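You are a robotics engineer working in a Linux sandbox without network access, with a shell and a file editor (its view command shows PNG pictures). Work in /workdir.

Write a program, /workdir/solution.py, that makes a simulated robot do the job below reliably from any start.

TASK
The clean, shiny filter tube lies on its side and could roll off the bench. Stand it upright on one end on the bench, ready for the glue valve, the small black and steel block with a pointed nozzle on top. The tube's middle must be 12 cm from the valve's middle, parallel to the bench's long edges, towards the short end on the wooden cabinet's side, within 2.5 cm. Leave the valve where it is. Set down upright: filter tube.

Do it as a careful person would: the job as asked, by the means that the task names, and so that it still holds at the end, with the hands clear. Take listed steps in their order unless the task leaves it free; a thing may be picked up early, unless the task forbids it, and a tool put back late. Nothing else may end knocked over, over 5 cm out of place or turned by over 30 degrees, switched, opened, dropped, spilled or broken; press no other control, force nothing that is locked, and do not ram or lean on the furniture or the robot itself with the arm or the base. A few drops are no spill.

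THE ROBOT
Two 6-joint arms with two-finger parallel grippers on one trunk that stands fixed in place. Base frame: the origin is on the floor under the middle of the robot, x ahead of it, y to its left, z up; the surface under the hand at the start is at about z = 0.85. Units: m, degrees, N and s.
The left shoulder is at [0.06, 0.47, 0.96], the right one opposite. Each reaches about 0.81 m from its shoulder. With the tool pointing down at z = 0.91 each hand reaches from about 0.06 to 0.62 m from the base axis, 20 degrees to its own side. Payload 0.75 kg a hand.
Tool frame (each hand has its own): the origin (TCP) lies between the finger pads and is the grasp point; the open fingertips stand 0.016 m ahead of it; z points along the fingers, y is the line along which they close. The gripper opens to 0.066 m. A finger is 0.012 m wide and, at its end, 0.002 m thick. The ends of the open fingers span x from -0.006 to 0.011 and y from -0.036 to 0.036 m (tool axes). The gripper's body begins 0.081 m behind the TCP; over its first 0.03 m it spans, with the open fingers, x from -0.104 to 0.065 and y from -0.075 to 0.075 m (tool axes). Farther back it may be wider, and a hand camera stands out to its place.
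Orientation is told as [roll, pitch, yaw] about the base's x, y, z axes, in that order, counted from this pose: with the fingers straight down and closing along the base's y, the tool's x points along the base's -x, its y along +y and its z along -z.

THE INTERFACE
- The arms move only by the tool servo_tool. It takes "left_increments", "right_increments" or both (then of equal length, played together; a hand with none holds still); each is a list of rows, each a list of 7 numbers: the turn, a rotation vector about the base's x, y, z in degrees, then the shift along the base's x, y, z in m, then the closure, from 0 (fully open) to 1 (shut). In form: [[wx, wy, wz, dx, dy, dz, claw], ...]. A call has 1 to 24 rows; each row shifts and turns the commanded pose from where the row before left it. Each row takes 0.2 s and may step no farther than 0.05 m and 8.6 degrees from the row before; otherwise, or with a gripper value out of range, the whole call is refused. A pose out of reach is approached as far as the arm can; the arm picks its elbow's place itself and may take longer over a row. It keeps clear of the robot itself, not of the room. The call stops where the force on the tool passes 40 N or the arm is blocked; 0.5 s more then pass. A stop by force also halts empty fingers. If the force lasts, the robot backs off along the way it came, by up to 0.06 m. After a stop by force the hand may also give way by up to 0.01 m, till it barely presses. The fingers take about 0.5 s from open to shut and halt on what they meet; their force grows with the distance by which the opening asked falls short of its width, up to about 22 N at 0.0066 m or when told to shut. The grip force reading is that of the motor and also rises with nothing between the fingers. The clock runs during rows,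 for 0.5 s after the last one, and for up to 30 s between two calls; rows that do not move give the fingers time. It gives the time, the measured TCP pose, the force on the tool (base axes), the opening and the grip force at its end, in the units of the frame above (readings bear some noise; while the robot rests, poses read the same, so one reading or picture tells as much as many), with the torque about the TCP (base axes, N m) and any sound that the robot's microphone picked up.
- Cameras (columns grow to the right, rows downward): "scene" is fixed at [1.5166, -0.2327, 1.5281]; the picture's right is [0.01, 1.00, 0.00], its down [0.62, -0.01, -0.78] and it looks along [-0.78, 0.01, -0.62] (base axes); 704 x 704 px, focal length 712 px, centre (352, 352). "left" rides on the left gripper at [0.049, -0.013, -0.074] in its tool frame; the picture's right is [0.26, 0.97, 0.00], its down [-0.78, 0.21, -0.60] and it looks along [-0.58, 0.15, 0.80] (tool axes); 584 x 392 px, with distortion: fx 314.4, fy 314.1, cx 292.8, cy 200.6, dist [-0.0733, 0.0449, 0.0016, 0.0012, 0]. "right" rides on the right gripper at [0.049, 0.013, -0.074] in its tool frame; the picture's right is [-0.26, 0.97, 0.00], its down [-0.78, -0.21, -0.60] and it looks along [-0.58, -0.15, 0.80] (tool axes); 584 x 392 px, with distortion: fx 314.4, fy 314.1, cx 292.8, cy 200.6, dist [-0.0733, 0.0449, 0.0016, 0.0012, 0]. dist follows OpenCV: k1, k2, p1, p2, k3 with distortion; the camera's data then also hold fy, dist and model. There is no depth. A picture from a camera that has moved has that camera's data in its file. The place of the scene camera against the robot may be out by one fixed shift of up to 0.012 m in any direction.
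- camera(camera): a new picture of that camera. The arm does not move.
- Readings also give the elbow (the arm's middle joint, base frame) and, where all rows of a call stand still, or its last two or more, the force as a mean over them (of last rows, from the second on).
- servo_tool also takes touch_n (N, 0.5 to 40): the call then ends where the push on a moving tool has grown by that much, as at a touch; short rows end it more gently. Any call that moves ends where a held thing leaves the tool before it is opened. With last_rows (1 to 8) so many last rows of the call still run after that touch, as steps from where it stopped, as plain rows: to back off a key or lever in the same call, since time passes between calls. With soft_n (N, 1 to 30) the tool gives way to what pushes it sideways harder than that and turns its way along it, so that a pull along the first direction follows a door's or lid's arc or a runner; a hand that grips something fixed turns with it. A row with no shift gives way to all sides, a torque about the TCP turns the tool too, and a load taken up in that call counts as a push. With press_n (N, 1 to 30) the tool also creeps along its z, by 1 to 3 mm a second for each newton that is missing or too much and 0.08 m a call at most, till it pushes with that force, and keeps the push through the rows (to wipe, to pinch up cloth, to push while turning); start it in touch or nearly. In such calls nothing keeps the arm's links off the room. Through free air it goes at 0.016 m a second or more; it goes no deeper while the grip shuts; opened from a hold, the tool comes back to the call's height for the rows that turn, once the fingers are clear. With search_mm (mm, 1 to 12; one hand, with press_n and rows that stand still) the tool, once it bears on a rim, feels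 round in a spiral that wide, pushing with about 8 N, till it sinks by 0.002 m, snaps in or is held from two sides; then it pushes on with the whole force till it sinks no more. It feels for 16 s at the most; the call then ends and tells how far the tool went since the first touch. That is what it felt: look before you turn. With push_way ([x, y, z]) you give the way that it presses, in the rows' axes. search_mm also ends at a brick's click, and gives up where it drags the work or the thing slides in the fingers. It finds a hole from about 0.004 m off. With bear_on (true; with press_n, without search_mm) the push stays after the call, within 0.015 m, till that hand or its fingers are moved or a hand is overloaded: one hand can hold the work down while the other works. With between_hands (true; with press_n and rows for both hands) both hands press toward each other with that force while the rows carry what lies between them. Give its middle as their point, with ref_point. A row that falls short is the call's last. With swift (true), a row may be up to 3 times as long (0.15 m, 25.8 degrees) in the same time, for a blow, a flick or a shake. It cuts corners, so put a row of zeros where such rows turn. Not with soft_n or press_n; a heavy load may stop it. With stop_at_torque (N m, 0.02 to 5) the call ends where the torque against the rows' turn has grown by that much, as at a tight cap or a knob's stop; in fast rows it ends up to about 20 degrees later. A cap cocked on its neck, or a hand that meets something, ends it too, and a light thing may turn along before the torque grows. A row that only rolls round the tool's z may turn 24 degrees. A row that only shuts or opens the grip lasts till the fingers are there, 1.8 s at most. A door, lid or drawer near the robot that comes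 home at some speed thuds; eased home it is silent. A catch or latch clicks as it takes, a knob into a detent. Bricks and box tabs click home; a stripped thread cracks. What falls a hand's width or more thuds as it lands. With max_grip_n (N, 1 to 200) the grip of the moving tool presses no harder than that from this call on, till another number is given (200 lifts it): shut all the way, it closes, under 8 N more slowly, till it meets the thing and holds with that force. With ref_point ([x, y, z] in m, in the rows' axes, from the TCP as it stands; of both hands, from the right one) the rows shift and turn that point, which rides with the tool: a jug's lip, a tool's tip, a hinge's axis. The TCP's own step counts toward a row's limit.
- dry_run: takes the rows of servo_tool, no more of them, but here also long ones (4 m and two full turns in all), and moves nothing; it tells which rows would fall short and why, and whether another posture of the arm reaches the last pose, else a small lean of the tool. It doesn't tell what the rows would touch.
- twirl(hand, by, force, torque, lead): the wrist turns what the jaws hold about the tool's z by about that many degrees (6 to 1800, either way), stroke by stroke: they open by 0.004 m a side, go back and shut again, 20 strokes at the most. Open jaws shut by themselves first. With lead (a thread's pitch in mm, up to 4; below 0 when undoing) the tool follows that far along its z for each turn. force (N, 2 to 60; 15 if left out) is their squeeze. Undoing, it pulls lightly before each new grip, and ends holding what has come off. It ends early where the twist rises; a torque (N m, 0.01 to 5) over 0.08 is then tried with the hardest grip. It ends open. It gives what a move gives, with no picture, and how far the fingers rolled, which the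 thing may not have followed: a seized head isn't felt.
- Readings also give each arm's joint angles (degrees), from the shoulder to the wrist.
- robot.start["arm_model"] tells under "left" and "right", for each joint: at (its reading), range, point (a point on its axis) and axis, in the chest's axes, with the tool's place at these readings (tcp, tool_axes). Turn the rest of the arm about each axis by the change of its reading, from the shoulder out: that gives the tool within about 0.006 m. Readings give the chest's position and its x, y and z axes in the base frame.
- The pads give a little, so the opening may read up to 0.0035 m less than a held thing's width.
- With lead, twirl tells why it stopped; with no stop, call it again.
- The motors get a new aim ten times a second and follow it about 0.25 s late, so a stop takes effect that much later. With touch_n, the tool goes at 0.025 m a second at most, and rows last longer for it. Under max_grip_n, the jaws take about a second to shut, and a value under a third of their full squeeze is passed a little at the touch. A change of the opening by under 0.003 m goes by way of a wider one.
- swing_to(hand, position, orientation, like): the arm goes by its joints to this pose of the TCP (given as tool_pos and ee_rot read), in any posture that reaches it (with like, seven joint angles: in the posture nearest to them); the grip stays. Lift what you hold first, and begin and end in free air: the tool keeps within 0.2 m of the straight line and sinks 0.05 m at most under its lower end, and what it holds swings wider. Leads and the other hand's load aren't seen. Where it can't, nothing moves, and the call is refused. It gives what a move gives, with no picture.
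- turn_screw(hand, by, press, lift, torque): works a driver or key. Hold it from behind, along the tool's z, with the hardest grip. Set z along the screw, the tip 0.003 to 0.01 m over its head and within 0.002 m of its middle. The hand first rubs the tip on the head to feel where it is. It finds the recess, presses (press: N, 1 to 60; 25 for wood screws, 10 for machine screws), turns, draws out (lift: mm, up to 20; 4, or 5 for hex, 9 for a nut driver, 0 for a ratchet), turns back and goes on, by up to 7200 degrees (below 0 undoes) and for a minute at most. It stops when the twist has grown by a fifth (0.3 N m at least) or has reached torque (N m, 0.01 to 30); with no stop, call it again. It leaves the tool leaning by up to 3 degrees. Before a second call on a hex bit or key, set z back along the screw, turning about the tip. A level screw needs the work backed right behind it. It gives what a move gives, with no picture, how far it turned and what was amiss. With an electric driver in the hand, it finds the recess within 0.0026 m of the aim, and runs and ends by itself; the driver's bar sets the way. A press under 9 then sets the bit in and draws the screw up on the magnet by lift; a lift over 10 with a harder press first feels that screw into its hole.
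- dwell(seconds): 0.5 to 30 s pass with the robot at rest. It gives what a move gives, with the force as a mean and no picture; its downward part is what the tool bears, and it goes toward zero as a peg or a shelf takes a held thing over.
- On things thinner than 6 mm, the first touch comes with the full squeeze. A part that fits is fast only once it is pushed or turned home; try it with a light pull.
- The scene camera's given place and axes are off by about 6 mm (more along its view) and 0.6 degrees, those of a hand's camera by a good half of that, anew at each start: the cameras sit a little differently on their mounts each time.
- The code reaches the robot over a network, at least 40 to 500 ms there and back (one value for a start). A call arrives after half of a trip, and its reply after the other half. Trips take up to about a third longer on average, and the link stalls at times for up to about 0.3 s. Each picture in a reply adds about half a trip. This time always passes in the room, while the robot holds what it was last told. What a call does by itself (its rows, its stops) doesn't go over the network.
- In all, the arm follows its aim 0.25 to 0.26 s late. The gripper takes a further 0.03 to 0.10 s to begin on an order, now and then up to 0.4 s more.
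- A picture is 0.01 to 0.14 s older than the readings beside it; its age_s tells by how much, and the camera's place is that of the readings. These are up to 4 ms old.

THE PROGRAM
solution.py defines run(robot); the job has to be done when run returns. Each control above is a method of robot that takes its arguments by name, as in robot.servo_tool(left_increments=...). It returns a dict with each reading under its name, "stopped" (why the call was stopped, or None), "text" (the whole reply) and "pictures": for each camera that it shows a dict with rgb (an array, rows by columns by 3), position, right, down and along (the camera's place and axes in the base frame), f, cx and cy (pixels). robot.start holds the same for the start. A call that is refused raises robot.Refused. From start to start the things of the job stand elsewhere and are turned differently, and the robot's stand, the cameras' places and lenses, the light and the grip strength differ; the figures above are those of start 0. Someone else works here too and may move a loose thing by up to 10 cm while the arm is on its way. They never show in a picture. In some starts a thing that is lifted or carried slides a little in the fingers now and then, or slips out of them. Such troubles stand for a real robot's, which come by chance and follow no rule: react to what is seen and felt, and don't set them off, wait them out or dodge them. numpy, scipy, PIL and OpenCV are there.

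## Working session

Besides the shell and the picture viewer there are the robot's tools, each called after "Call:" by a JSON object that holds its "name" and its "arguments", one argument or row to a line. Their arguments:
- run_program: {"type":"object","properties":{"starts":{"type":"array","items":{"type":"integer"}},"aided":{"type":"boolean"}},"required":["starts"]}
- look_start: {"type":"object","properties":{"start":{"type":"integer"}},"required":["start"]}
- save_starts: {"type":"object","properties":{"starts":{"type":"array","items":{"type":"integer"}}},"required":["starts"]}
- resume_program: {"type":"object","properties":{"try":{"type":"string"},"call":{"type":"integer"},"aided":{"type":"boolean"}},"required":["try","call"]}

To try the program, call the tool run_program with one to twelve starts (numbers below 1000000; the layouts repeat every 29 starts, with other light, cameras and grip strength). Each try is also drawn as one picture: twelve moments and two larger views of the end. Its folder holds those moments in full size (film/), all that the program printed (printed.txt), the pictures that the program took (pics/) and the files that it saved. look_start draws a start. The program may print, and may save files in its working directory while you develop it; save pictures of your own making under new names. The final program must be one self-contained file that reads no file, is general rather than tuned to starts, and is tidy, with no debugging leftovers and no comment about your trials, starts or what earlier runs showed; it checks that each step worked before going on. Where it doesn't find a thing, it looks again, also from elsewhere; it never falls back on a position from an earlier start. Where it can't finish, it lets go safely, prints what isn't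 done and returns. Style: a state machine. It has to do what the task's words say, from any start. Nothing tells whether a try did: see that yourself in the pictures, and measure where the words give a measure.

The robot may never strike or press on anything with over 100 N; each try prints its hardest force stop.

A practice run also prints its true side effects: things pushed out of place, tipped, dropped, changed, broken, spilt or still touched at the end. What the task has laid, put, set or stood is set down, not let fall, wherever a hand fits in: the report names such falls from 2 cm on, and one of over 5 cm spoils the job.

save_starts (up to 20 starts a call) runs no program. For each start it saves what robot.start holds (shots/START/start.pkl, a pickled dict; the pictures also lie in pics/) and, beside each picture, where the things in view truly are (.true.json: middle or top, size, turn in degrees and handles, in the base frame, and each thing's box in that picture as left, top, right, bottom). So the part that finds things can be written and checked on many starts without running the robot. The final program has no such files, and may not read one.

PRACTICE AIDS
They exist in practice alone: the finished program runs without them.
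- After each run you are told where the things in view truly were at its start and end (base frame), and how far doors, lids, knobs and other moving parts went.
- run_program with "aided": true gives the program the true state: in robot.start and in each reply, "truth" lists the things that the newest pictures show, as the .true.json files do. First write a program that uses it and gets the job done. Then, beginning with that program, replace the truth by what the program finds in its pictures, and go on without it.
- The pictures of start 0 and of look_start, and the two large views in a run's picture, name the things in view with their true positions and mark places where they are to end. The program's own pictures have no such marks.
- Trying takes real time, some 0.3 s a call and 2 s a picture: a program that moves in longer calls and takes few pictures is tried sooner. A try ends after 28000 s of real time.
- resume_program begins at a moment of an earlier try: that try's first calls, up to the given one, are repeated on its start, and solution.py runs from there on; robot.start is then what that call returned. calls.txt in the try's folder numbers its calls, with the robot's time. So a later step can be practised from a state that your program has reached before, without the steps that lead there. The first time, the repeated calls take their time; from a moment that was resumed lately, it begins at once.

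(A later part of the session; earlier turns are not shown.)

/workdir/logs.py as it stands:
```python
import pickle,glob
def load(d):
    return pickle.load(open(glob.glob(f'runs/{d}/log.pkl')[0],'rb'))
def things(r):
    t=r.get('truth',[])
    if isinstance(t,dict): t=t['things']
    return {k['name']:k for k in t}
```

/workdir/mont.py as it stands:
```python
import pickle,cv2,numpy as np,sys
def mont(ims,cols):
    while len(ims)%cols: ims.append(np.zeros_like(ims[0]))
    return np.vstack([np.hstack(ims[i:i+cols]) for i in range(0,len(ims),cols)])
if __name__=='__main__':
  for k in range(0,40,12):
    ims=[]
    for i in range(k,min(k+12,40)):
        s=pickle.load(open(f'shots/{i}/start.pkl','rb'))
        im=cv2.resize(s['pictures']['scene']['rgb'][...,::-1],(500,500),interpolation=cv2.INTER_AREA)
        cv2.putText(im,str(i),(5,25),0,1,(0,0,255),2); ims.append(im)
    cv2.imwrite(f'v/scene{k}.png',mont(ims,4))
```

View /workdir/v/a.png

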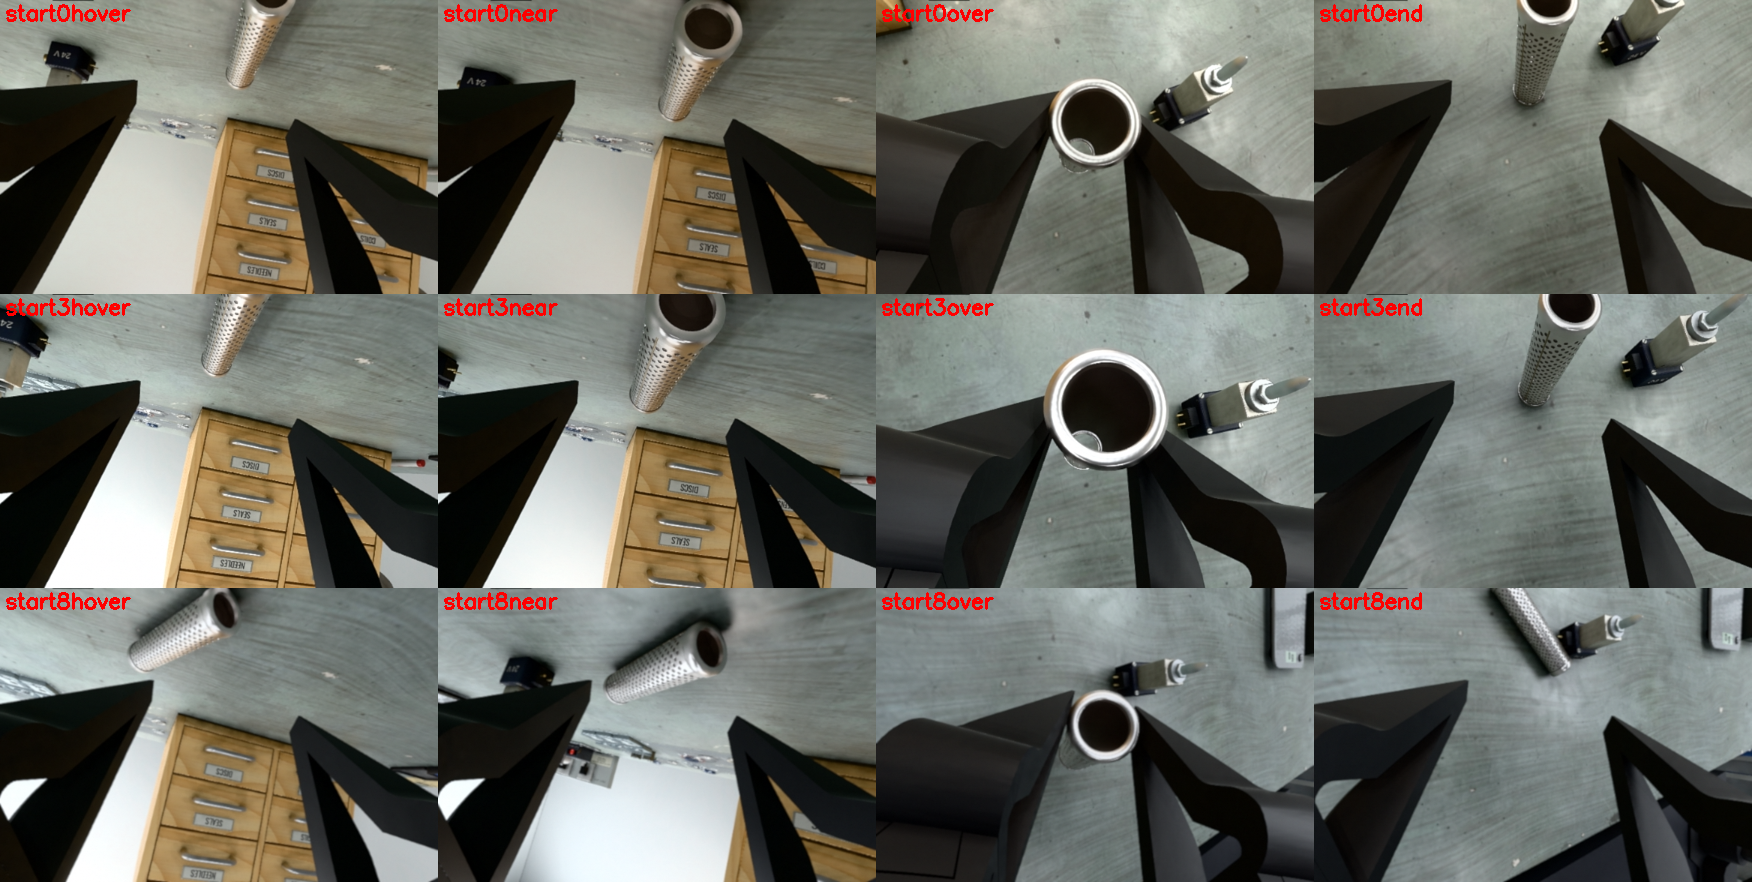

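```bash
cd /workdir; cat > t4.py <<'E'
from logs import *
import cv2,numpy as np,json
from mont import mont
def feats(rgb,s):
    lg=np.log(rgb.astype(np.float32)+12)
    L=lg.mean(2)
    g=cv2.GaussianBlur(L,(0,0),0.5*s)
    gx=cv2.Sobel(g,cv2.CV_32F,1,0)/8*s;gy=cv2.Sobel(g,cv2.CV_32F,0,1)/8*s
    B=lambda a:cv2.GaussianBlur(a,(0,0),1.3*s)
    a,b,c=B(gx*gx),B(gx*gy),B(gy*gy)
    m=np.sqrt(np.maximum(0,(a+c)/2-np.sqrt(((a-c)/2)**2+b*b)))
    t=np.log(m/np.median(m)+1e-3)
    green=cv2.GaussianBlur(lg[...,1]-(lg[...,0]+lg[...,2])/2,(0,0),s)
    warm=cv2.GaussianBlur(lg[...,0]-lg[...,2],(0,0),s)
    f=lambda x:cv2.cvtColor(np.clip(x,0,255).astype(np.uint8),cv2.COLOR_GRAY2BGR)
    return [rgb[...,::-1].copy(),f(t*80+30),f(128-(green-np.median(green))*1500),f(128+(warm-np.median(warm))*700)]
cols=[]
for d,tg in (('004_start0','end'),('004_start3','end'),('004_start4','end'),('003_start1','end'),('004_start0','over'),('004_start4','over'),('004_start8','hover'),('004_start15','hover')):
    for tag,r in load(d):
        if 'scene' in r.get('pictures',{}) and tag==tg:
            b=things(r)['filter screen']['box'];u,v=(b[0]+b[2])//2,(b[1]+b[3])//2
            cols.append(np.vstack([cv2.resize(f[v-55:v+55,u-55:u+55],None,fx=2,fy=2,interpolation=cv2.INTER_CUBIC) for f in feats(r['pictures']['scene']['rgb'],1)]))
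A=np.hstack(cols)
cols=[]
for d,tg in (('004_start0','near'),('004_start8','near'),('004_start3','end'),('004_start15','hover')):
    for tag,r in load(d):
        if 'left' in r.get('pictures',{}) and tag==tg:
            cols.append(np.vstack([f[:200,80:520] for f in feats(r['pictures']['left']['rgb'],2)]))
cv2.imwrite('v/a.png',np.vstack([A,np.hstack(cols)]))
E
python3 t4.py
```

```text
Traceback (most recent call last):
  File "/workdir/t4.py", line 21, in <module>
    b=things(r)['filter screen']['box'];u,v=(b[0]+b[2])//2,(b[1]+b[3])//2
      ~~~~~~~~~~~~~~~~~~~~~~~~~~^^^^^^^
KeyError: 'box'
```

View /workdir/v/a.png

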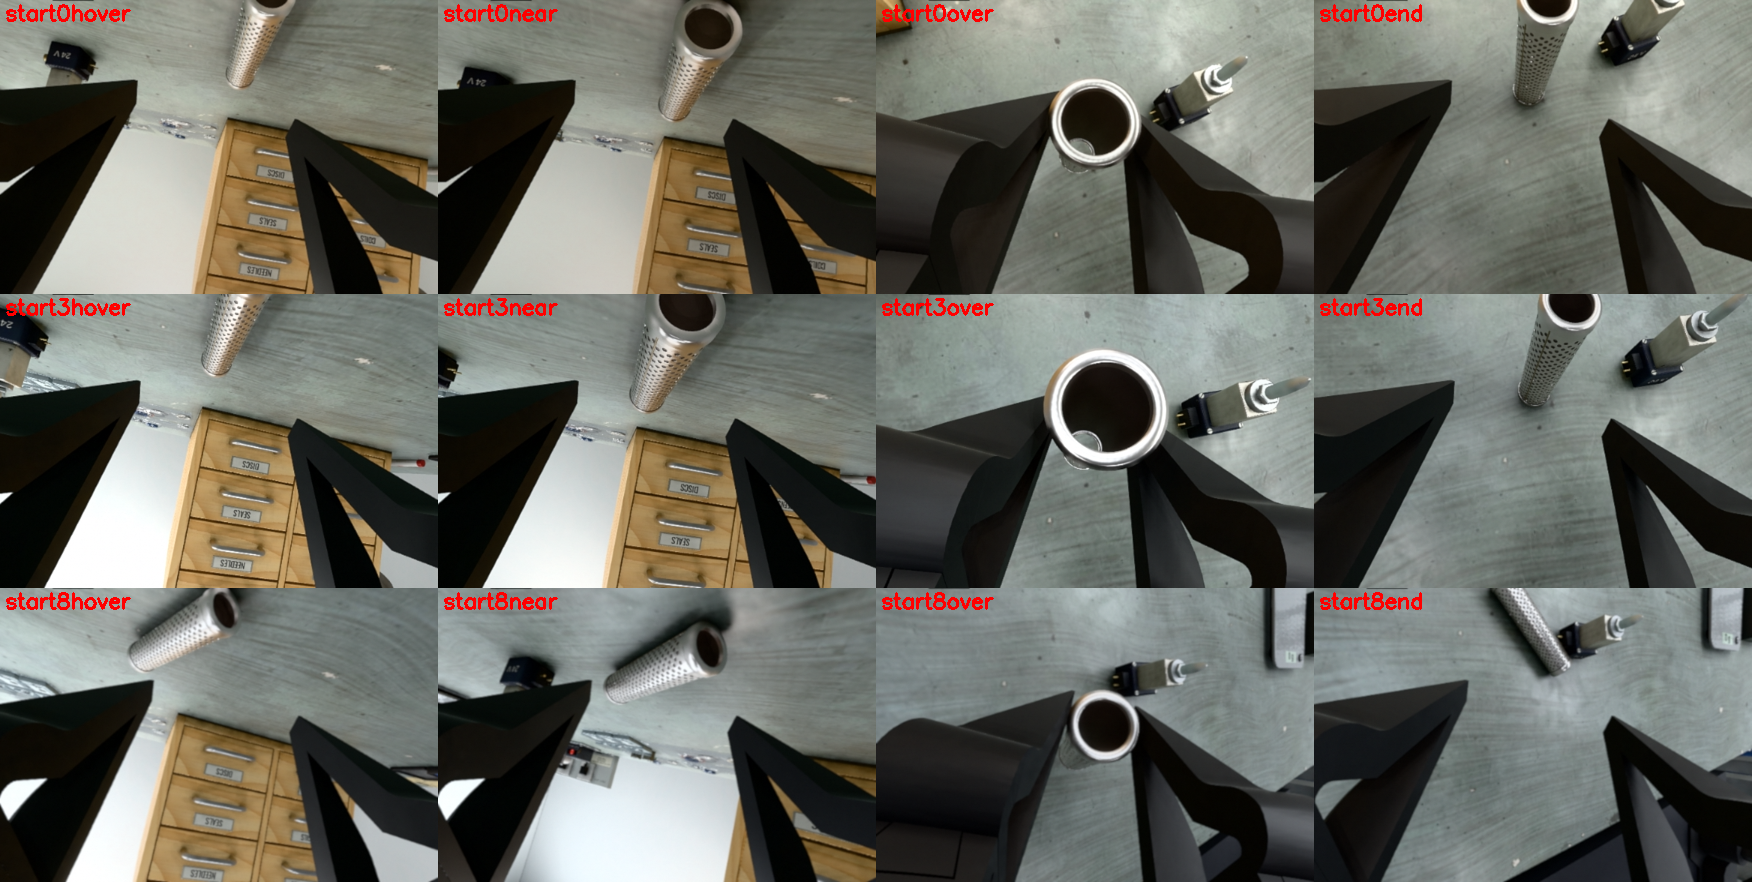

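```bash
cd /workdir; cat >> logs.py <<'E'
import cv2,numpy as np
def proj(p,P):
    R=np.array([p['right'],p['down'],p['along']]);q=(np.atleast_2d(P)-p['position'])@R.T
    K=np.array([[p['f'],0,p['cx']],[0,p.get('fy',p['f']),p['cy']],[0,0,1]])
    return cv2.projectPoints(q,np.zeros(3),np.zeros(3),K,np.array(p.get('dist',np.zeros(5)),float))[0][:,0]
E
sed -i "s/b=things(r)\['filter screen'\]\['box'\];u,v=(b\[0\]+b\[2\])\/\/2,(b\[1\]+b\[3\])\/\/2/u,v=proj(r['pictures']['scene'],things(r)['filter screen']['centre'])[0].astype(int)/" t4.py; python3 t4.py && python3 -c "
from logs import *
print(things(load('004_start0')[3][1])['filter screen'])"
```

```text
{'name': 'filter screen', 'centre': [0.443, 0.07, 0.864], 'size': [0.029, 0.029, 0.114], 'yaw': -90.0, 'tilt': 90, 'foot_top_z': [0.847, 0.881]}
```

View /workdir/v/a.png

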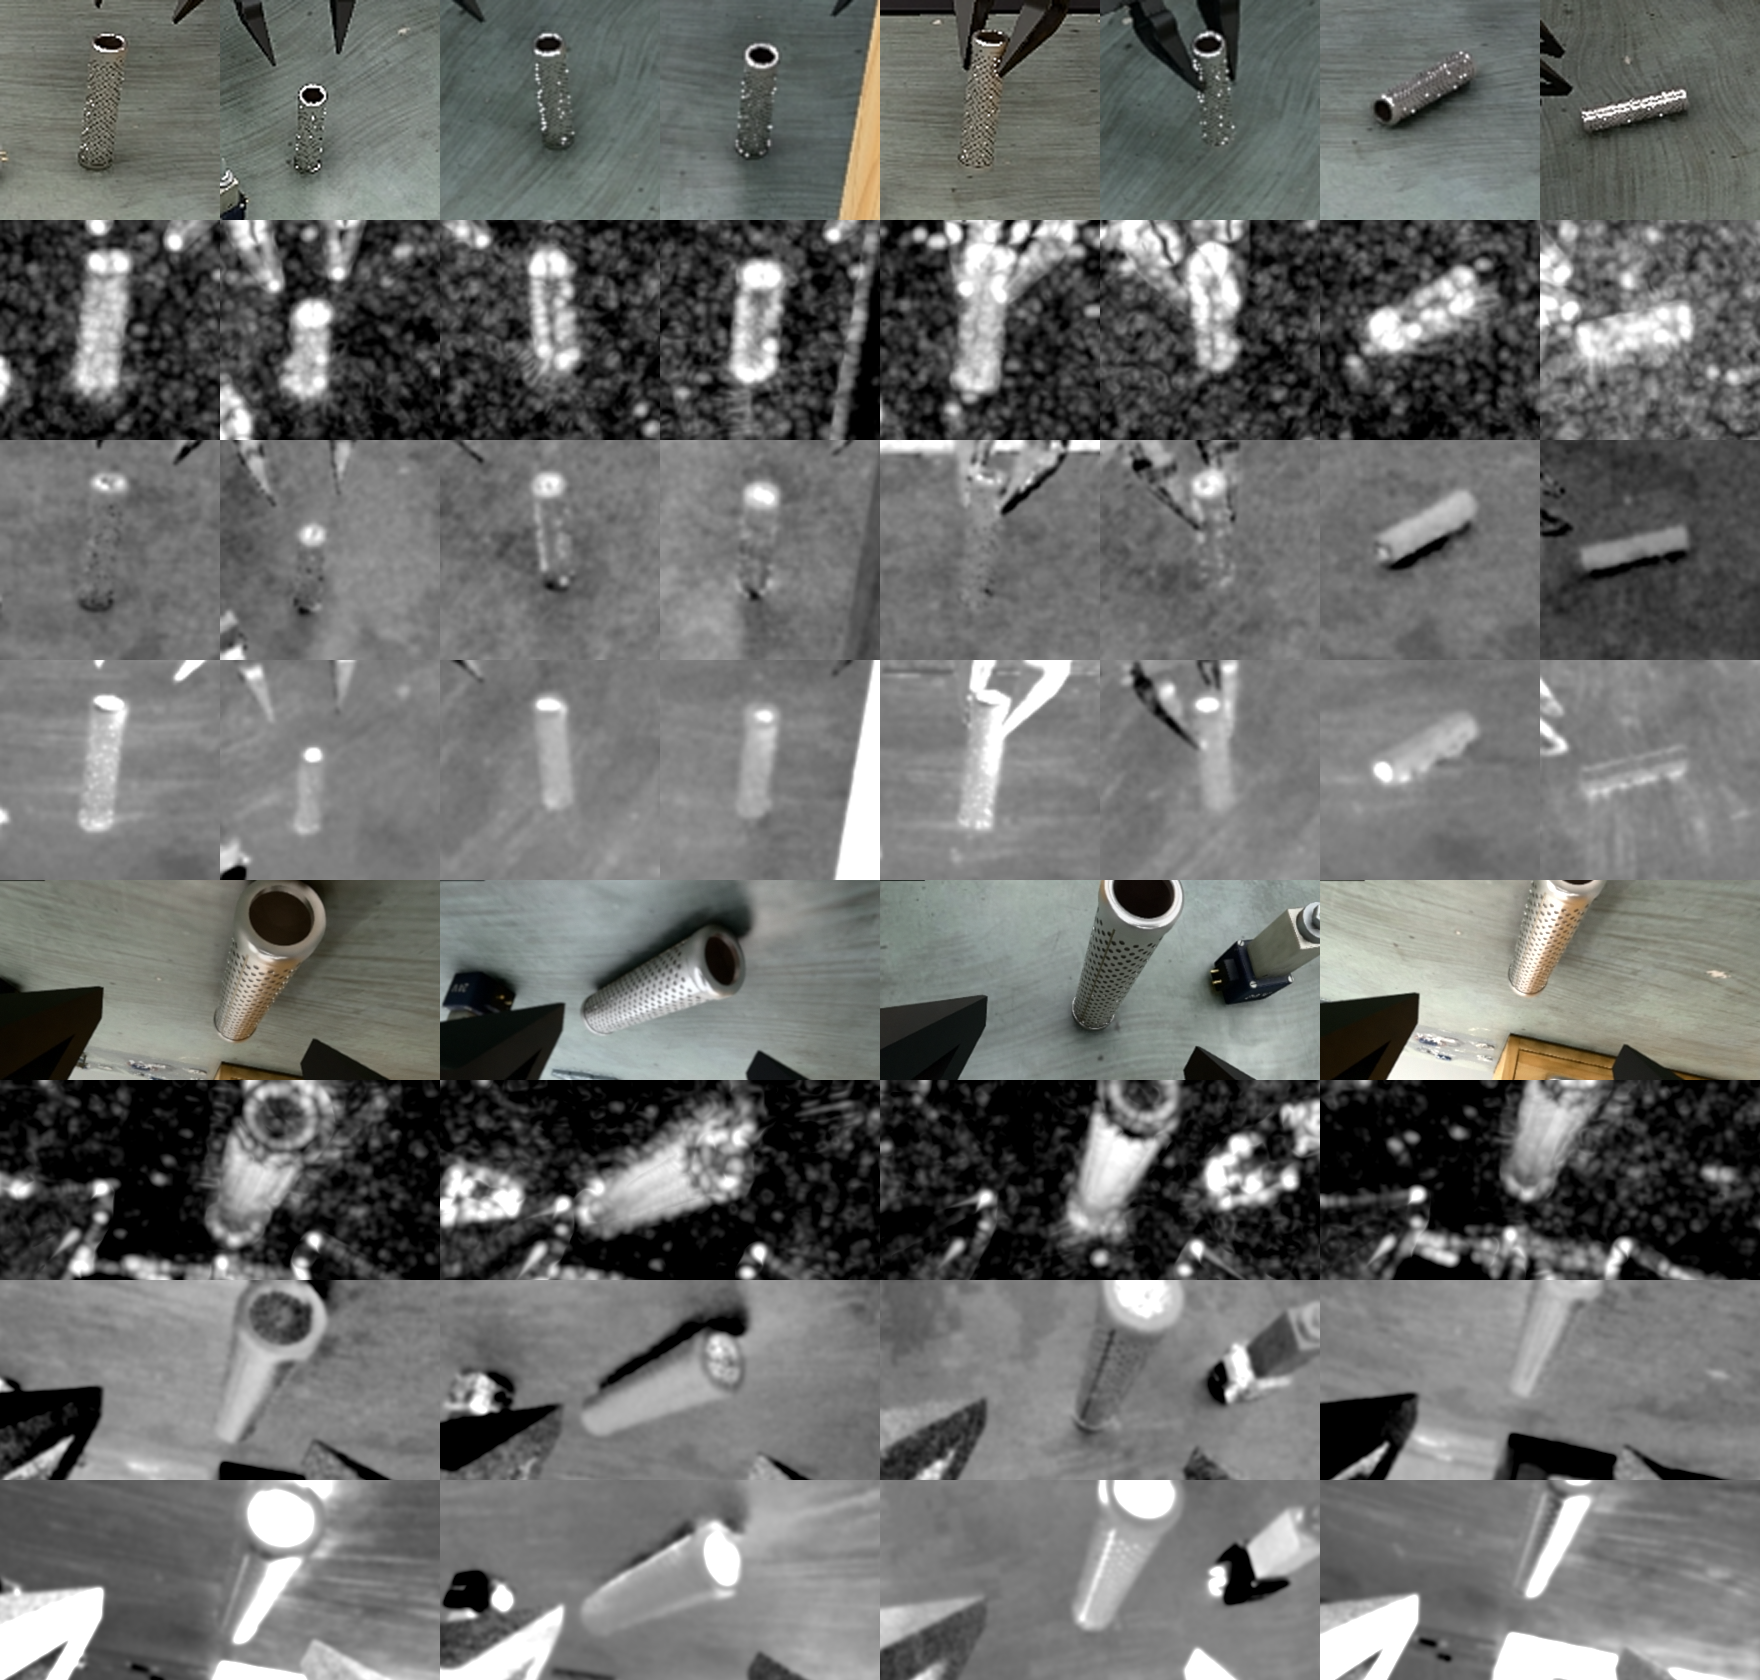

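```bash
cd /workdir; mkdir -p src; cat > src/00_head.py <<'E'
"""Stand the clean filter tube upright beside the glue valve.

The tube is gripped at a slant, so that about half a turn of the wrist brings it upright.
A hand camera guides the grip; the scene camera checks place and lean before the fingers open.
Where one arm cannot reach both tube and goal, the tube is first laid where an arm can.
"""
import itertools
from collections import namedtuple

import cv2
import numpy as np
from scipy.spatial.transform import Rotation

BENCH_Z = 0.85
WORK_AREA = ((0.28, 0.76), (-0.45, 0.45))
TUBE_LENGTH, TUBE_RADIUS, BORE_RADIUS = 0.114, 0.0145, 0.0105
VALVE_BASE_HEIGHT, VALVE_BASE_RADIUS, VALVE_HEIGHT = 0.032, 0.021, 0.102
GOAL_DISTANCE = 0.12

UP = np.array([0.0, 0.0, 1.0])
TOOL_DOWN = np.diag([-1.0, 1.0, -1.0])
TOOL_AHEAD = np.array([[0.0, 0.0, 1.0], [0.0, 1.0, 0.0], [-1.0, 0.0, 0.0]])

Pose = namedtuple("Pose", "point axes")
Tube = namedtuple("Tube", "middle axis")


# ---------------------------------------------------------------- geometry

def norm(v):
    return np.linalg.norm(v, axis=-1)


def unit(v):
    return v / np.maximum(norm(v), 1e-9)[..., None]


def flat(v):
    return v * np.array([1.0, 1.0, 0.0])


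def heading(degrees):
    a = np.radians(degrees)
    return np.stack([np.cos(a), np.sin(a), np.zeros_like(a)], -1)


def bearing(v):
    return np.degrees(np.arctan2(v[1], v[0]))


def angle_between_lines(a, b):
    return np.degrees(np.arccos(np.clip(np.abs(np.sum(a * b, -1)), 0.0, 1.0)))


def turn(axis, degrees):
    c, s = np.cos(np.radians(degrees)), np.sin(np.radians(degrees))
    return np.array({"x": [[1, 0, 0], [0, c, -s], [0, s, c]],
                     "y": [[c, 0, s], [0, 1, 0], [-s, 0, c]],
                     "z": [[c, -s, 0], [s, c, 0], [0, 0, 1]]}[axis])


def rest_height(axis):
    """Height of the tube's middle when its lowest point is on the bench."""
    rise = np.minimum(np.abs(axis[..., 2]), 1.0)
    return BENCH_Z + rise * TUBE_LENGTH / 2 + np.sqrt(1 - rise ** 2) * TUBE_RADIUS


def resting(place, axis):
    return Tube(flat(place) + UP * rest_height(axis)[..., None], axis)


def is_standing(tube):
    return abs(tube.axis[2]) > 0.7

E
cat > src/10_see.py <<'E'

# ---------------------------------------------------------------- seeing

def blur(image, sigma):
    return cv2.GaussianBlur(image, (0, 0), sigma)


class View:
    """A picture as maps of brightness, redness and speckle, with the camera's geometry."""

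    def __init__(self, picture):
        self.position = np.array(picture["position"], float)
        self.axes = np.array([picture[k] for k in ("right", "down", "along")], float)
        self.focal = np.array([picture["f"], picture.get("fy", picture["f"])])
        self.centre = np.array([picture["cx"], picture["cy"]])
        self.dist = picture.get("dist", np.zeros(5))
        rgb = picture["rgb"].astype(np.float32)
        self.size = np.array(rgb.shape[1::-1])

        pixels, inside = self.project(bench_grid(0.02))
        u, v = pixels[inside].astype(int).T if inside.sum() > 20 else np.indices(self.size)[:, ::8, ::8].reshape(2, -1)
        grey = rgb.mean(2)
        lit = grey[v, u] > 0.5 * np.percentile(grey[v, u], 80)
        u, v = u[lit], v[lit]
        light = np.log(blur(grey, 0.6) / np.median(grey[v, u]) + 0.05)
        red = blur(np.log(rgb[..., 0] + 6) - np.log(rgb[..., 1] + 6), 0.7)
        red -= np.median(red[v, u])
        self.wood = (red > 0.17) & (light > -0.7)
        red = np.clip(red, -0.1, 0.14) * np.clip((light + 1.2) / 0.4, 0, 1)
        speckle = self._speckle(np.log(np.exp(light) + 0.5))
        speckle = np.clip(np.log(speckle / np.median(speckle[v, u]) + 1e-3), 0.0, 2.2)
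        self.maps = np.dstack([light, red, speckle]).astype(np.float32)

    @staticmethod
    def _speckle(image):
        """Contrast in the direction that has least of it: high on holes, low on streaks and edges."""
        gy, gx = np.gradient(image)
        xx, xy, yy = (blur(a, 1.4) for a in (gx * gx, gx * gy, gy * gy))
        return np.sqrt(np.maximum((xx + yy) / 2 - np.hypot((xx - yy) / 2, xy), 1e-10))

    def project(self, points):
        """Pixels of points, and whether they fall in the picture."""
        local = (points - self.position) @ self.axes.T
        xy = local[..., :2] / np.maximum(local[..., 2:], 1e-3)
        r2 = np.minimum(np.sum(xy * xy, -1, keepdims=True), 2.0)
        pixels = xy * (1 + self.dist[0] * r2 + self.dist[1] * r2 * r2) * self.focal + self.centre
        return pixels, self.contains(pixels) & (local[..., 2] > 0.01)

    def contains(self, pixels):
        return np.all((pixels >= 2) & (pixels < self.size - 2), -1)

    def sample(self, pixels):
        """Brightness, redness and speckle at an array of pixels."""
        grid = np.clip(pixels, -9, 9999).astype(np.float32).reshape(len(pixels), -1, 2)
        values = cv2.remap(self.maps, grid, None, cv2.INTER_LINEAR, borderMode=cv2.BORDER_REPLICATE)
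        return np.moveaxis(values.reshape(pixels.shape[:-1] + (3,)), -1, 0)

    def across(self, outline, reach):
        """The maps just inside and just outside closed outlines, and which points are in the picture."""
        pixels, seen = self.project(outline)
        along = unit(np.roll(pixels, -1, 1) - np.roll(pixels, 1, 1))
        outward = np.stack([along[..., 1], -along[..., 0]], -1)
        outward *= np.sign(np.sum(outward * (pixels - pixels.mean(1, keepdims=True)), (1, 2)))[:, None, None]
        width = np.maximum(reach * self.focal[0] / norm(outline - self.position), 2.0)[..., None]
        inner, outer = (sum(self.sample(pixels + side * k * width * outward) for k in (0.35, 1.0)) / 2
                        for side in (-1, 1))
        return inner, outer, seen


def bench_grid(step, area=WORK_AREA):
    x, y = np.meshgrid(*(np.arange(low, high, step) for low, high in area))
    return np.stack([x.ravel(), y.ravel(), np.full(x.size, BENCH_Z)], -1)


class Cylinders:
    """A batch of equal cylinders as seen from an eye."""

    def __init__(self, middle, axis, length, radius, eye):
        height = np.sum((eye - middle) * axis, -1, keepdims=True)
        aside = eye - middle - height * axis
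        self.middle, self.radius, self.half = middle, radius, length / 2
        self.axis = axis * np.where(height < 0, -1, 1)
        self.facing = (np.abs(height[:, 0]) - self.half) / norm(eye - middle - self.half * self.axis)
        self.front = unit(aside)
        self.side = np.cross(self.axis, self.front)
        self.tangent = np.arccos(np.minimum(radius / np.maximum(norm(aside), 1e-6), 0.9))[:, None]

    def points(self, along, angle, radius):
        """Points `along` half lengths towards the eye's end and `angle` round from the eye's side."""
        along, angle = np.broadcast_arrays(np.atleast_2d(along), np.atleast_2d(angle))
        return (self.middle[:, None] + (along * self.half)[..., None] * self.axis[:, None]
                + radius * (np.cos(angle)[..., None] * self.front[:, None]
                            + np.sin(angle)[..., None] * self.side[:, None]))

    def outline(self, per_side, per_end):
        """The silhouette: one side, the near end, the other side, the far end."""
        line, arc = np.linspace(-0.9, 0.9, per_side), (np.arange(per_end) + 0.5) / per_end
        t = self.tangent
        near = np.where(self.facing[:, None] > 0, t + arc * 2 * (np.pi - t), t - arc * 2 * t)
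        parts = ((line, t), (1.0, near), (-line, -t), (-1.0, arc * 2 * t - t))
        return np.concatenate([self.points(along, angle, self.radius) for along, angle in parts], 1)


def tube_score(view, middle, axis, reach):
    """How well tubes at these poses explain the picture, from about 0 to 1."""
    shape = Cylinders(middle, axis, TUBE_LENGTH, TUBE_RADIUS, view.position)
    inner, outer, seen = view.across(shape.outline(10, 6), reach * TUBE_RADIUS)
    edge = 0.55 * np.tanh((inner[1] - outer[1]) / 0.05) + 0.45 * np.tanh(inner[2] - outer[2])
    edge = np.where(seen & (outer[0] > -1.2), edge, 0.15).mean(1)

    pixels, seen = view.project(shape.points(np.tile(np.linspace(-0.8, 0.7, 7), 2),
                                             np.repeat([-0.4, 0.4], 7) * shape.tangent, TUBE_RADIUS))
    light, _, speckle = view.sample(pixels)
    skin = np.where(seen & (light > -1.0), np.tanh(speckle - 0.6), 0.0).mean(1)

    rim = shape.points(1.0, np.linspace(0, 2 * np.pi, 16, endpoint=False), BORE_RADIUS)
    inner, outer, seen = view.across(rim, min(reach, 0.3) * TUBE_RADIUS)
    bore = np.where(seen, np.tanh((outer[0] - inner[0]) / 1.2), 0.0).mean(1)
    return 0.7 * edge + 0.3 * skin + 0.5 * np.clip(shape.facing * 1.5, 0, 1) * (bore - 0.3)


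def valve_score(view, place, axis, reach):
    """How well valves at these places explain the picture: a lone black block under a lighter one."""
    shape = Cylinders(flat(place) + UP * (BENCH_Z + VALVE_BASE_HEIGHT / 2), axis,
                      VALVE_BASE_HEIGHT, VALVE_BASE_RADIUS, view.position)
    inner, outer, seen = view.across(shape.outline(5, 8), reach * VALVE_BASE_RADIUS * 0.7)
    edge = np.where(seen, np.tanh(outer[0] - inner[0]), 0.0)
    edge = np.delete(edge, np.s_[5:13], 1).mean(1)

    def darkness(points):
        pixels, seen = view.project(points)
        return np.where(seen, np.clip(-view.sample(pixels)[0] / 0.6 - 0.9, 0, 1), 0.5).mean(1)

    base = darkness(shape.points(np.repeat([-0.5, 0.4], 3), np.tile([-0.7, 0, 0.7], 2), 0.018))
    top = darkness(shape.points(np.array([2.5, 3.5, 4.5, 5.5]), 0.0, 0.0))
    around = darkness(shape.points(-1.0, np.linspace(-2.0, 2.0, 12), 0.055))
    pixels, _ = view.project(shape.points(np.array([2.8, 3.2, 3.6]), 0.0, 0.0))
    glint = np.tanh(view.sample(pixels)[2]).mean(1)
    return 0.55 * edge + 0.3 * base + 0.15 * glint - 0.3 * top - 0.5 * around


def refine(score, place, axis, spread, wobble, rounds=12):
    """Climb from the best of some seeds by random trials that narrow round by round.

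    A place is x, y and the height of the thing's lowest point; `spread` and `wobble` say
    how far place and axis are varied in each direction.
    """
    random = np.random.default_rng(0)
    for stage in range(rounds):
        reach = max(0.75 * 0.82 ** stage, 0.2)
        values = np.concatenate([score(place[i:i + 3000], axis[i:i + 3000], reach)
                                 for i in range(0, len(place), 3000)])
        best = np.argsort(-values)[:max(40 - 6 * stage, 8)]
        if stage == rounds - 1:
            return place[best[0]], axis[best[0]], float(values[best[0]])
        parents = np.concatenate([best, random.choice(best, 500)])
        scale = 0.75 ** stage * (np.arange(len(parents)) >= len(best))[:, None]
        place = place[parents] + random.normal(size=(len(parents), 3)) * scale * spread
        axis = unit(axis[parents] + random.normal(size=(len(parents), 3)) * scale * wobble)


def busy_places(view, height, channel, sign, count):
    """The places of the work area where a map of the picture is highest."""
    places = bench_grid(0.007)
    pixels, seen = view.project(places + UP * height)
    u, v = pixels[seen].astype(int).T
    values = blur(sign * view.maps[..., channel], 3.0)[v, u]
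    return places[seen][np.argsort(-values)[:count]]


def find_tube(view):
    """Search the work area for the tube, lying or standing. Gives the tube and its score."""
    def score(place, axis, reach):
        return tube_score(view, resting(place, axis).middle, axis, reach)

    found = []
    for axes, wobble in ((heading(np.arange(0, 180, 15.0)), (0.1, 0.1, 0)), (UP[None], 0)):
        places = busy_places(view, rest_height(axes[0]) - BENCH_Z, 2, 1, 1200)
        if len(places):
            place, axis, value = refine(score, np.repeat(places, len(axes), 0),
                                        np.tile(axes, (len(places), 1)), (0.004, 0.004, 0), wobble)
            found.append((resting(place, axis), value))
    return max(found, key=lambda f: f[1], default=(None, 0.0))


def find_valve(view):
    """Search the work area for the valve. Gives its place on the bench and its score."""
    places = bench_grid(0.007)
    places = places[view.project(places)[1]]
    if not len(places):
        return None, 0.0
    place, _, value = refine(lambda *trial: valve_score(view, *trial), places,
                             np.tile(UP, (len(places), 1)), (0.004, 0.004, 0), 0, rounds=9)
    return place, value

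E
cat > viz.py <<'E'
import glob,time,json,pickle,cv2,numpy as np
from mont import mont
from logs import *
exec(''.join(open(f).read() for f in sorted(glob.glob('src/*.py'))))
np.set_printoptions(precision=3,suppress=True,linewidth=200)
def draw(view,rgb,tube=None,valve=None,k=1):
    im=cv2.resize(rgb[...,::-1],None,fx=k,fy=k,interpolation=cv2.INTER_CUBIC)
    def pl(P,c):
        for u,v in view.project(P[0])[0]:
            if abs(u)<1e4 and abs(v)<1e4: cv2.circle(im,(int((u+.5)*k),int((v+.5)*k)),1,c,-1)
    if tube is not None:
        s=Cylinders(tube.middle[None],tube.axis[None],TUBE_LENGTH,TUBE_RADIUS,view.position)
        pl(s.outline(14,14),(0,0,255));pl(s.points(1.0,np.linspace(0,6.28,20),BORE_RADIUS),(0,255,0))
    if valve is not None:
        s=Cylinders(flat(valve)[None]+UP*(BENCH_Z+VALVE_BASE_HEIGHT/2),UP[None],VALVE_BASE_HEIGHT,VALVE_BASE_RADIUS,view.position)
        pl(s.outline(5,10),(0,255,255));pl(s.points(np.array([5.3]),0.,0.),(255,0,255))
    return im
def crop(im,c,w,h):
    im=cv2.copyMakeBorder(im,h,h,w,w,0);u,v=np.clip(c,0,[im.shape[1]-2*w,im.shape[0]-2*h]).astype(int)+[w,h]
    return im[v-h//2:v+h//2,u-w//2:u+w//2].copy()
E
cat > t5.py <<'E'
from viz import *
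out=[]
for i in range(40):
    s=pickle.load(open(f'shots/{i}/start.pkl','rb'));p=s['pictures']['scene']
    T={t['name']:np.array(t.get('centre',0)) for t in json.load(open(f'shots/{i}/pics/000_scene.true.json'))['things']}
    t0=time.time();V=View(p);t,a=find_tube(V);t1=time.time();v,b=find_valve(V)
    et=(t.middle-T['filter screen'])[:2]*1000;ev=(v-T['glue valve'])[:2]*1000
    out.append([a,b,*et,*(ev-et),angle_between_lines(t.axis,heading(0.))])
    if a<.5 or b<.7 or norm(ev-et)>9 or out[-1][-1]>2.5: print(i,np.round(out[-1],2),'%.1f %.1f'%(t1-t0,time.time()-t1))
out=np.array(out);print(out.min(0),out.max(0),out.mean(0),out.std(0),sep='\n')
E
python3 t5.py
```

```text
2 [ 0.77  0.69  2.    6.62 -0.42 -1.28  0.17] 0.4 0.1
4 [ 0.7   0.7  -9.87 21.46 -0.99 -0.95  0.26] 0.4 0.1
6 [  0.9    0.76  10.99 -24.78  -5.07   9.43   0.09] 0.4 0.1
12 [ 0.72  0.7  12.43 -9.26 -1.93  0.39  0.24] 0.4 0.1
14 [ 0.89  0.73 12.35 -0.13 -8.19  6.25  0.09] 0.4 0.1
19 [ 0.65  0.74  3.93 -1.29 -1.54 -2.84  2.68] 0.4 0.1
21 [  0.82   0.7  -17.65   2.55   1.78  -5.66   0.93] 0.4 0.1
22 [ 0.66  0.61  8.87  7.85  0.22 -4.64  1.84] 0.4 0.1
31 [  0.59   0.67   0.88 -12.07   4.21  -5.81   0.29] 0.4 0.1
35 [  0.78   0.69   4.58 -11.46  -2.26   0.79   0.72] 0.4 0.1
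37 [ 0.81  0.7  -2.13 29.41  1.38  0.04  1.02] 0.4 0.1
39 [  0.94   0.75 -15.59 -34.77   8.55   7.4    1.29] 0.4 0.1
[  0.585   0.609 -32.276 -35.019  -8.192  -5.81    0.041]
[ 0.971  0.855 20.841 29.408  8.555  9.43   2.685]
[ 0.814  0.752 -1.145 -2.357 -0.03   1.069  0.543]
[ 0.098  0.055 11.168 13.451  2.982  3.7    0.53 ]
```

```bash
cd /workdir; cat >> src/10_see.py <<'E'

def around(point, radius, step):
    """Places on the bench within a radius of a point."""
    places = bench_grid(step, [(c - radius, c + radius) for c in point[:2]])
    return places[norm(flat(places - point)) <= radius]


def fit_near_hand(view, guess, radius):
    """Fit a resting tube near a guess in a hand camera, whose own height and lean are uncertain."""
    def middle(place, axis):
        return resting(place, axis).middle + UP * (place[..., 2:] - BENCH_Z)

    def score(place, axis, reach):
        lean = angle_between_lines(axis, UP) - (0 if is_standing(guess) else 90)
        doubt = 0.03 * ((place[:, 2] - BENCH_Z) / 0.025) ** 2 + 0.03 * (lean / 7) ** 2
        return tube_score(view, middle(place, axis), axis, reach) - doubt

    axes = UP[None] if is_standing(guess) else heading(bearing(guess.axis) + np.arange(-75, 76, 15.0))
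    places = around(guess.middle, radius, 0.008)
    places = np.concatenate([places + UP * rise for rise in (-0.012, 0, 0.012)])
    place, axis, value = refine(score, np.repeat(places, len(axes), 0), np.tile(axes, (len(places), 1)),
                                0.005, 0.08, rounds=16)
    return Tube(middle(place, axis), axis), value


def fit_on_foot(view, foot):
    """Fit a tube that stands, perhaps leaning, near a place. Gives the tube and its score."""
    def score(place, axis, reach):
        doubt = 0.02 * (angle_between_lines(axis, UP) / 20) ** 2
        return tube_score(view, resting(place, axis).middle, axis, reach) - doubt

    axes = unit(np.array([[x, y, 1.0] for x in (-0.25, 0, 0.25) for y in (-0.25, 0, 0.25)]))
    places = around(foot, 0.07, 0.007)
    place, axis, value = refine(score, np.repeat(places, len(axes), 0), np.tile(axes, (len(places), 1)),
                                (0.004, 0.004, 0), (0.1, 0.1, 0), rounds=14)
    return resting(place, axis), value

E
cat > t6.py <<'E'
from viz import *
ims=[];ims2=[]
for d in ['004_start%d'%i for i in (0,3,4,8,15,27)]:
    for tag,r in load(d):
        T=things(r).get('filter screen')
        if not T: continue
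        c=np.array(T['centre']);ax=UP if T['tilt']<45 else heading(T['yaw']+90.)
        P=r.get('pictures',{})
        if 'left' in P and tag in('hover','near','end','grip'):
            V=View(P['left']);t0=time.time();t,a=fit_near_hand(V,Tube(c,ax),0.05)
            im=cv2.resize(draw(V,P['left']['rgb'],t)[:260,60:520],(368,208));cv2.putText(im,'%s %s %.2f'%(d[9:],tag,a),(5,200),0,.6,(0,255,255),2);ims.append(im)
            print(d,tag,'%.2f'%a,((t.middle-c)*1000).round(),angle_between_lines(t.axis,ax).round(1),'%.1f'%(time.time()-t0))
        if 'scene' in P and tag in('set','end','hover'):
            V=View(P['scene']);v,b=find_valve(V)
            t,a=fit_on_foot(V,c) if tag=='set' else find_tube(V)
            im=crop(draw(V,P['scene']['rgb'],t,v,2),V.project(c)[0]*2,204,208);cv2.putText(im,'%s %s %.2f'%(d[9:],tag,a),(5,200),0,.6,(0,255,255),2);ims2.append(im)
            print('   scene',d,tag,'%.2f %.2f'%(a,b),((t.middle-v-c+things(r).get('glue valve',{'centre':v})['centre'])[:2]*1000).round(),angle_between_lines(t.axis,UP).round(1),T['tilt'])
A=mont(ims,5);B=mont(ims2,9)
cv2.imwrite('v/a.png',np.vstack([A[:,:1836],B]))
E
python3 t6.py
```

```text
004_start0 hover 0.59 [ 0. 22. -7.] 6.7 0.2
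   scene 004_start0 hover 0.95 0.84 [-4.  0.] 90.0 90
004_start0 near 0.88 [ 15.  25. -11.] 5.7 0.2
004_start0 grip 0.29 [22. -9.  3.] 3.7 0.2
   scene 004_start0 set 0.69 0.84 [-0. -1.] 2.4 2
   scene 004_start0 end 0.81 0.84 [-2. -1.] 0.0 0
004_start0 end 0.68 [ 11.  20. -16.] 4.6 0.1
004_start3 hover 0.49 [ 11.   5. -16.] 2.1 0.2
   scene 004_start3 hover 0.87 0.75 [-0. -3.] 90.0 90
004_start3 near 0.80 [  5.   7. -12.] 0.5 0.2
004_start3 grip 0.55 [38. 20. 20.] 5.6 0.2
   scene 004_start3 set 0.76 0.73 [ 4. -6.] 3.5 2
   scene 004_start3 end 0.81 0.75 [ 1. -1.] 0.0 0
004_start3 end 0.77 [-2.  3. -1.] 1.0 0.1
004_start4 hover 0.94 [24.  3. -2.] 3.4 0.2
   scene 004_start4 hover 0.71 0.70 [1. 1.] 90.0 90
004_start4 near 0.95 [16.  1.  2.] 2.0 0.2
004_start4 grip 0.60 [34. -8.  6.] 16.8 0.2
   scene 004_start4 set 0.86 0.70 [ 3. -2.] 0.6 3
   scene 004_start4 end 0.84 0.70 [ 2. -0.] 0.0 0
004_start4 end 1.01 [  2.  -2. -12.] 2.1 0.1
004_start8 hover 0.95 [ 1. -6.  1.] 12.0 0.2
   scene 004_start8 hover 0.85 0.81 [-9.  7.] 90.0 90
004_start8 near 0.84 [  3. -14.   3.] 3.5 0.2
004_start8 grip 0.63 [ 6. -9. -0.] 6.1 0.2
   scene 004_start8 set 0.70 0.81 [ 0. -0.] 27.9 29
   scene 004_start8 end 0.74 0.72 [-2.  0.] 90.0 90
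004_start8 end 0.47 [ -3. -19.  -8.] 1.4 0.2
004_start15 hover 0.54 [ 7.  4. -6.] 1.3 0.2
   scene 004_start15 hover 0.64 0.76 [-4.  3.] 90.0 90
004_start15 near 0.72 [ 18.   9. -10.] 4.5 0.2
004_start15 grip 0.31 [-22.   7.   2.] 1.6 0.2
   scene 004_start15 set 0.44 0.76 [-52. -18.] 26.2 90
   scene 004_start15 end 0.65 0.76 [-2.  6.] 90.0 90
004_start15 end 0.26 [ 14.  11. -14.] 1.2 0.2
004_start27 hover 0.54 [ 30.  -0. -15.] 1.0 0.2
   scene 004_start27 hover 0.75 0.82 [0. 2.] 90.0 90
004_start27 near 0.89 [-3. -1.  0.] 1.7 0.2
004_start27 grip 0.23 [-17.  25.   1.] 11.5 0.2
   scene 004_start27 set 0.40 0.81 [ 6. 28.] 37.7 90
   scene 004_start27 end 0.49 0.82 [ -56. -275.] 90.0 90
004_start27 end 0.52 [  9.   9. -11.] 1.8 0.2
```

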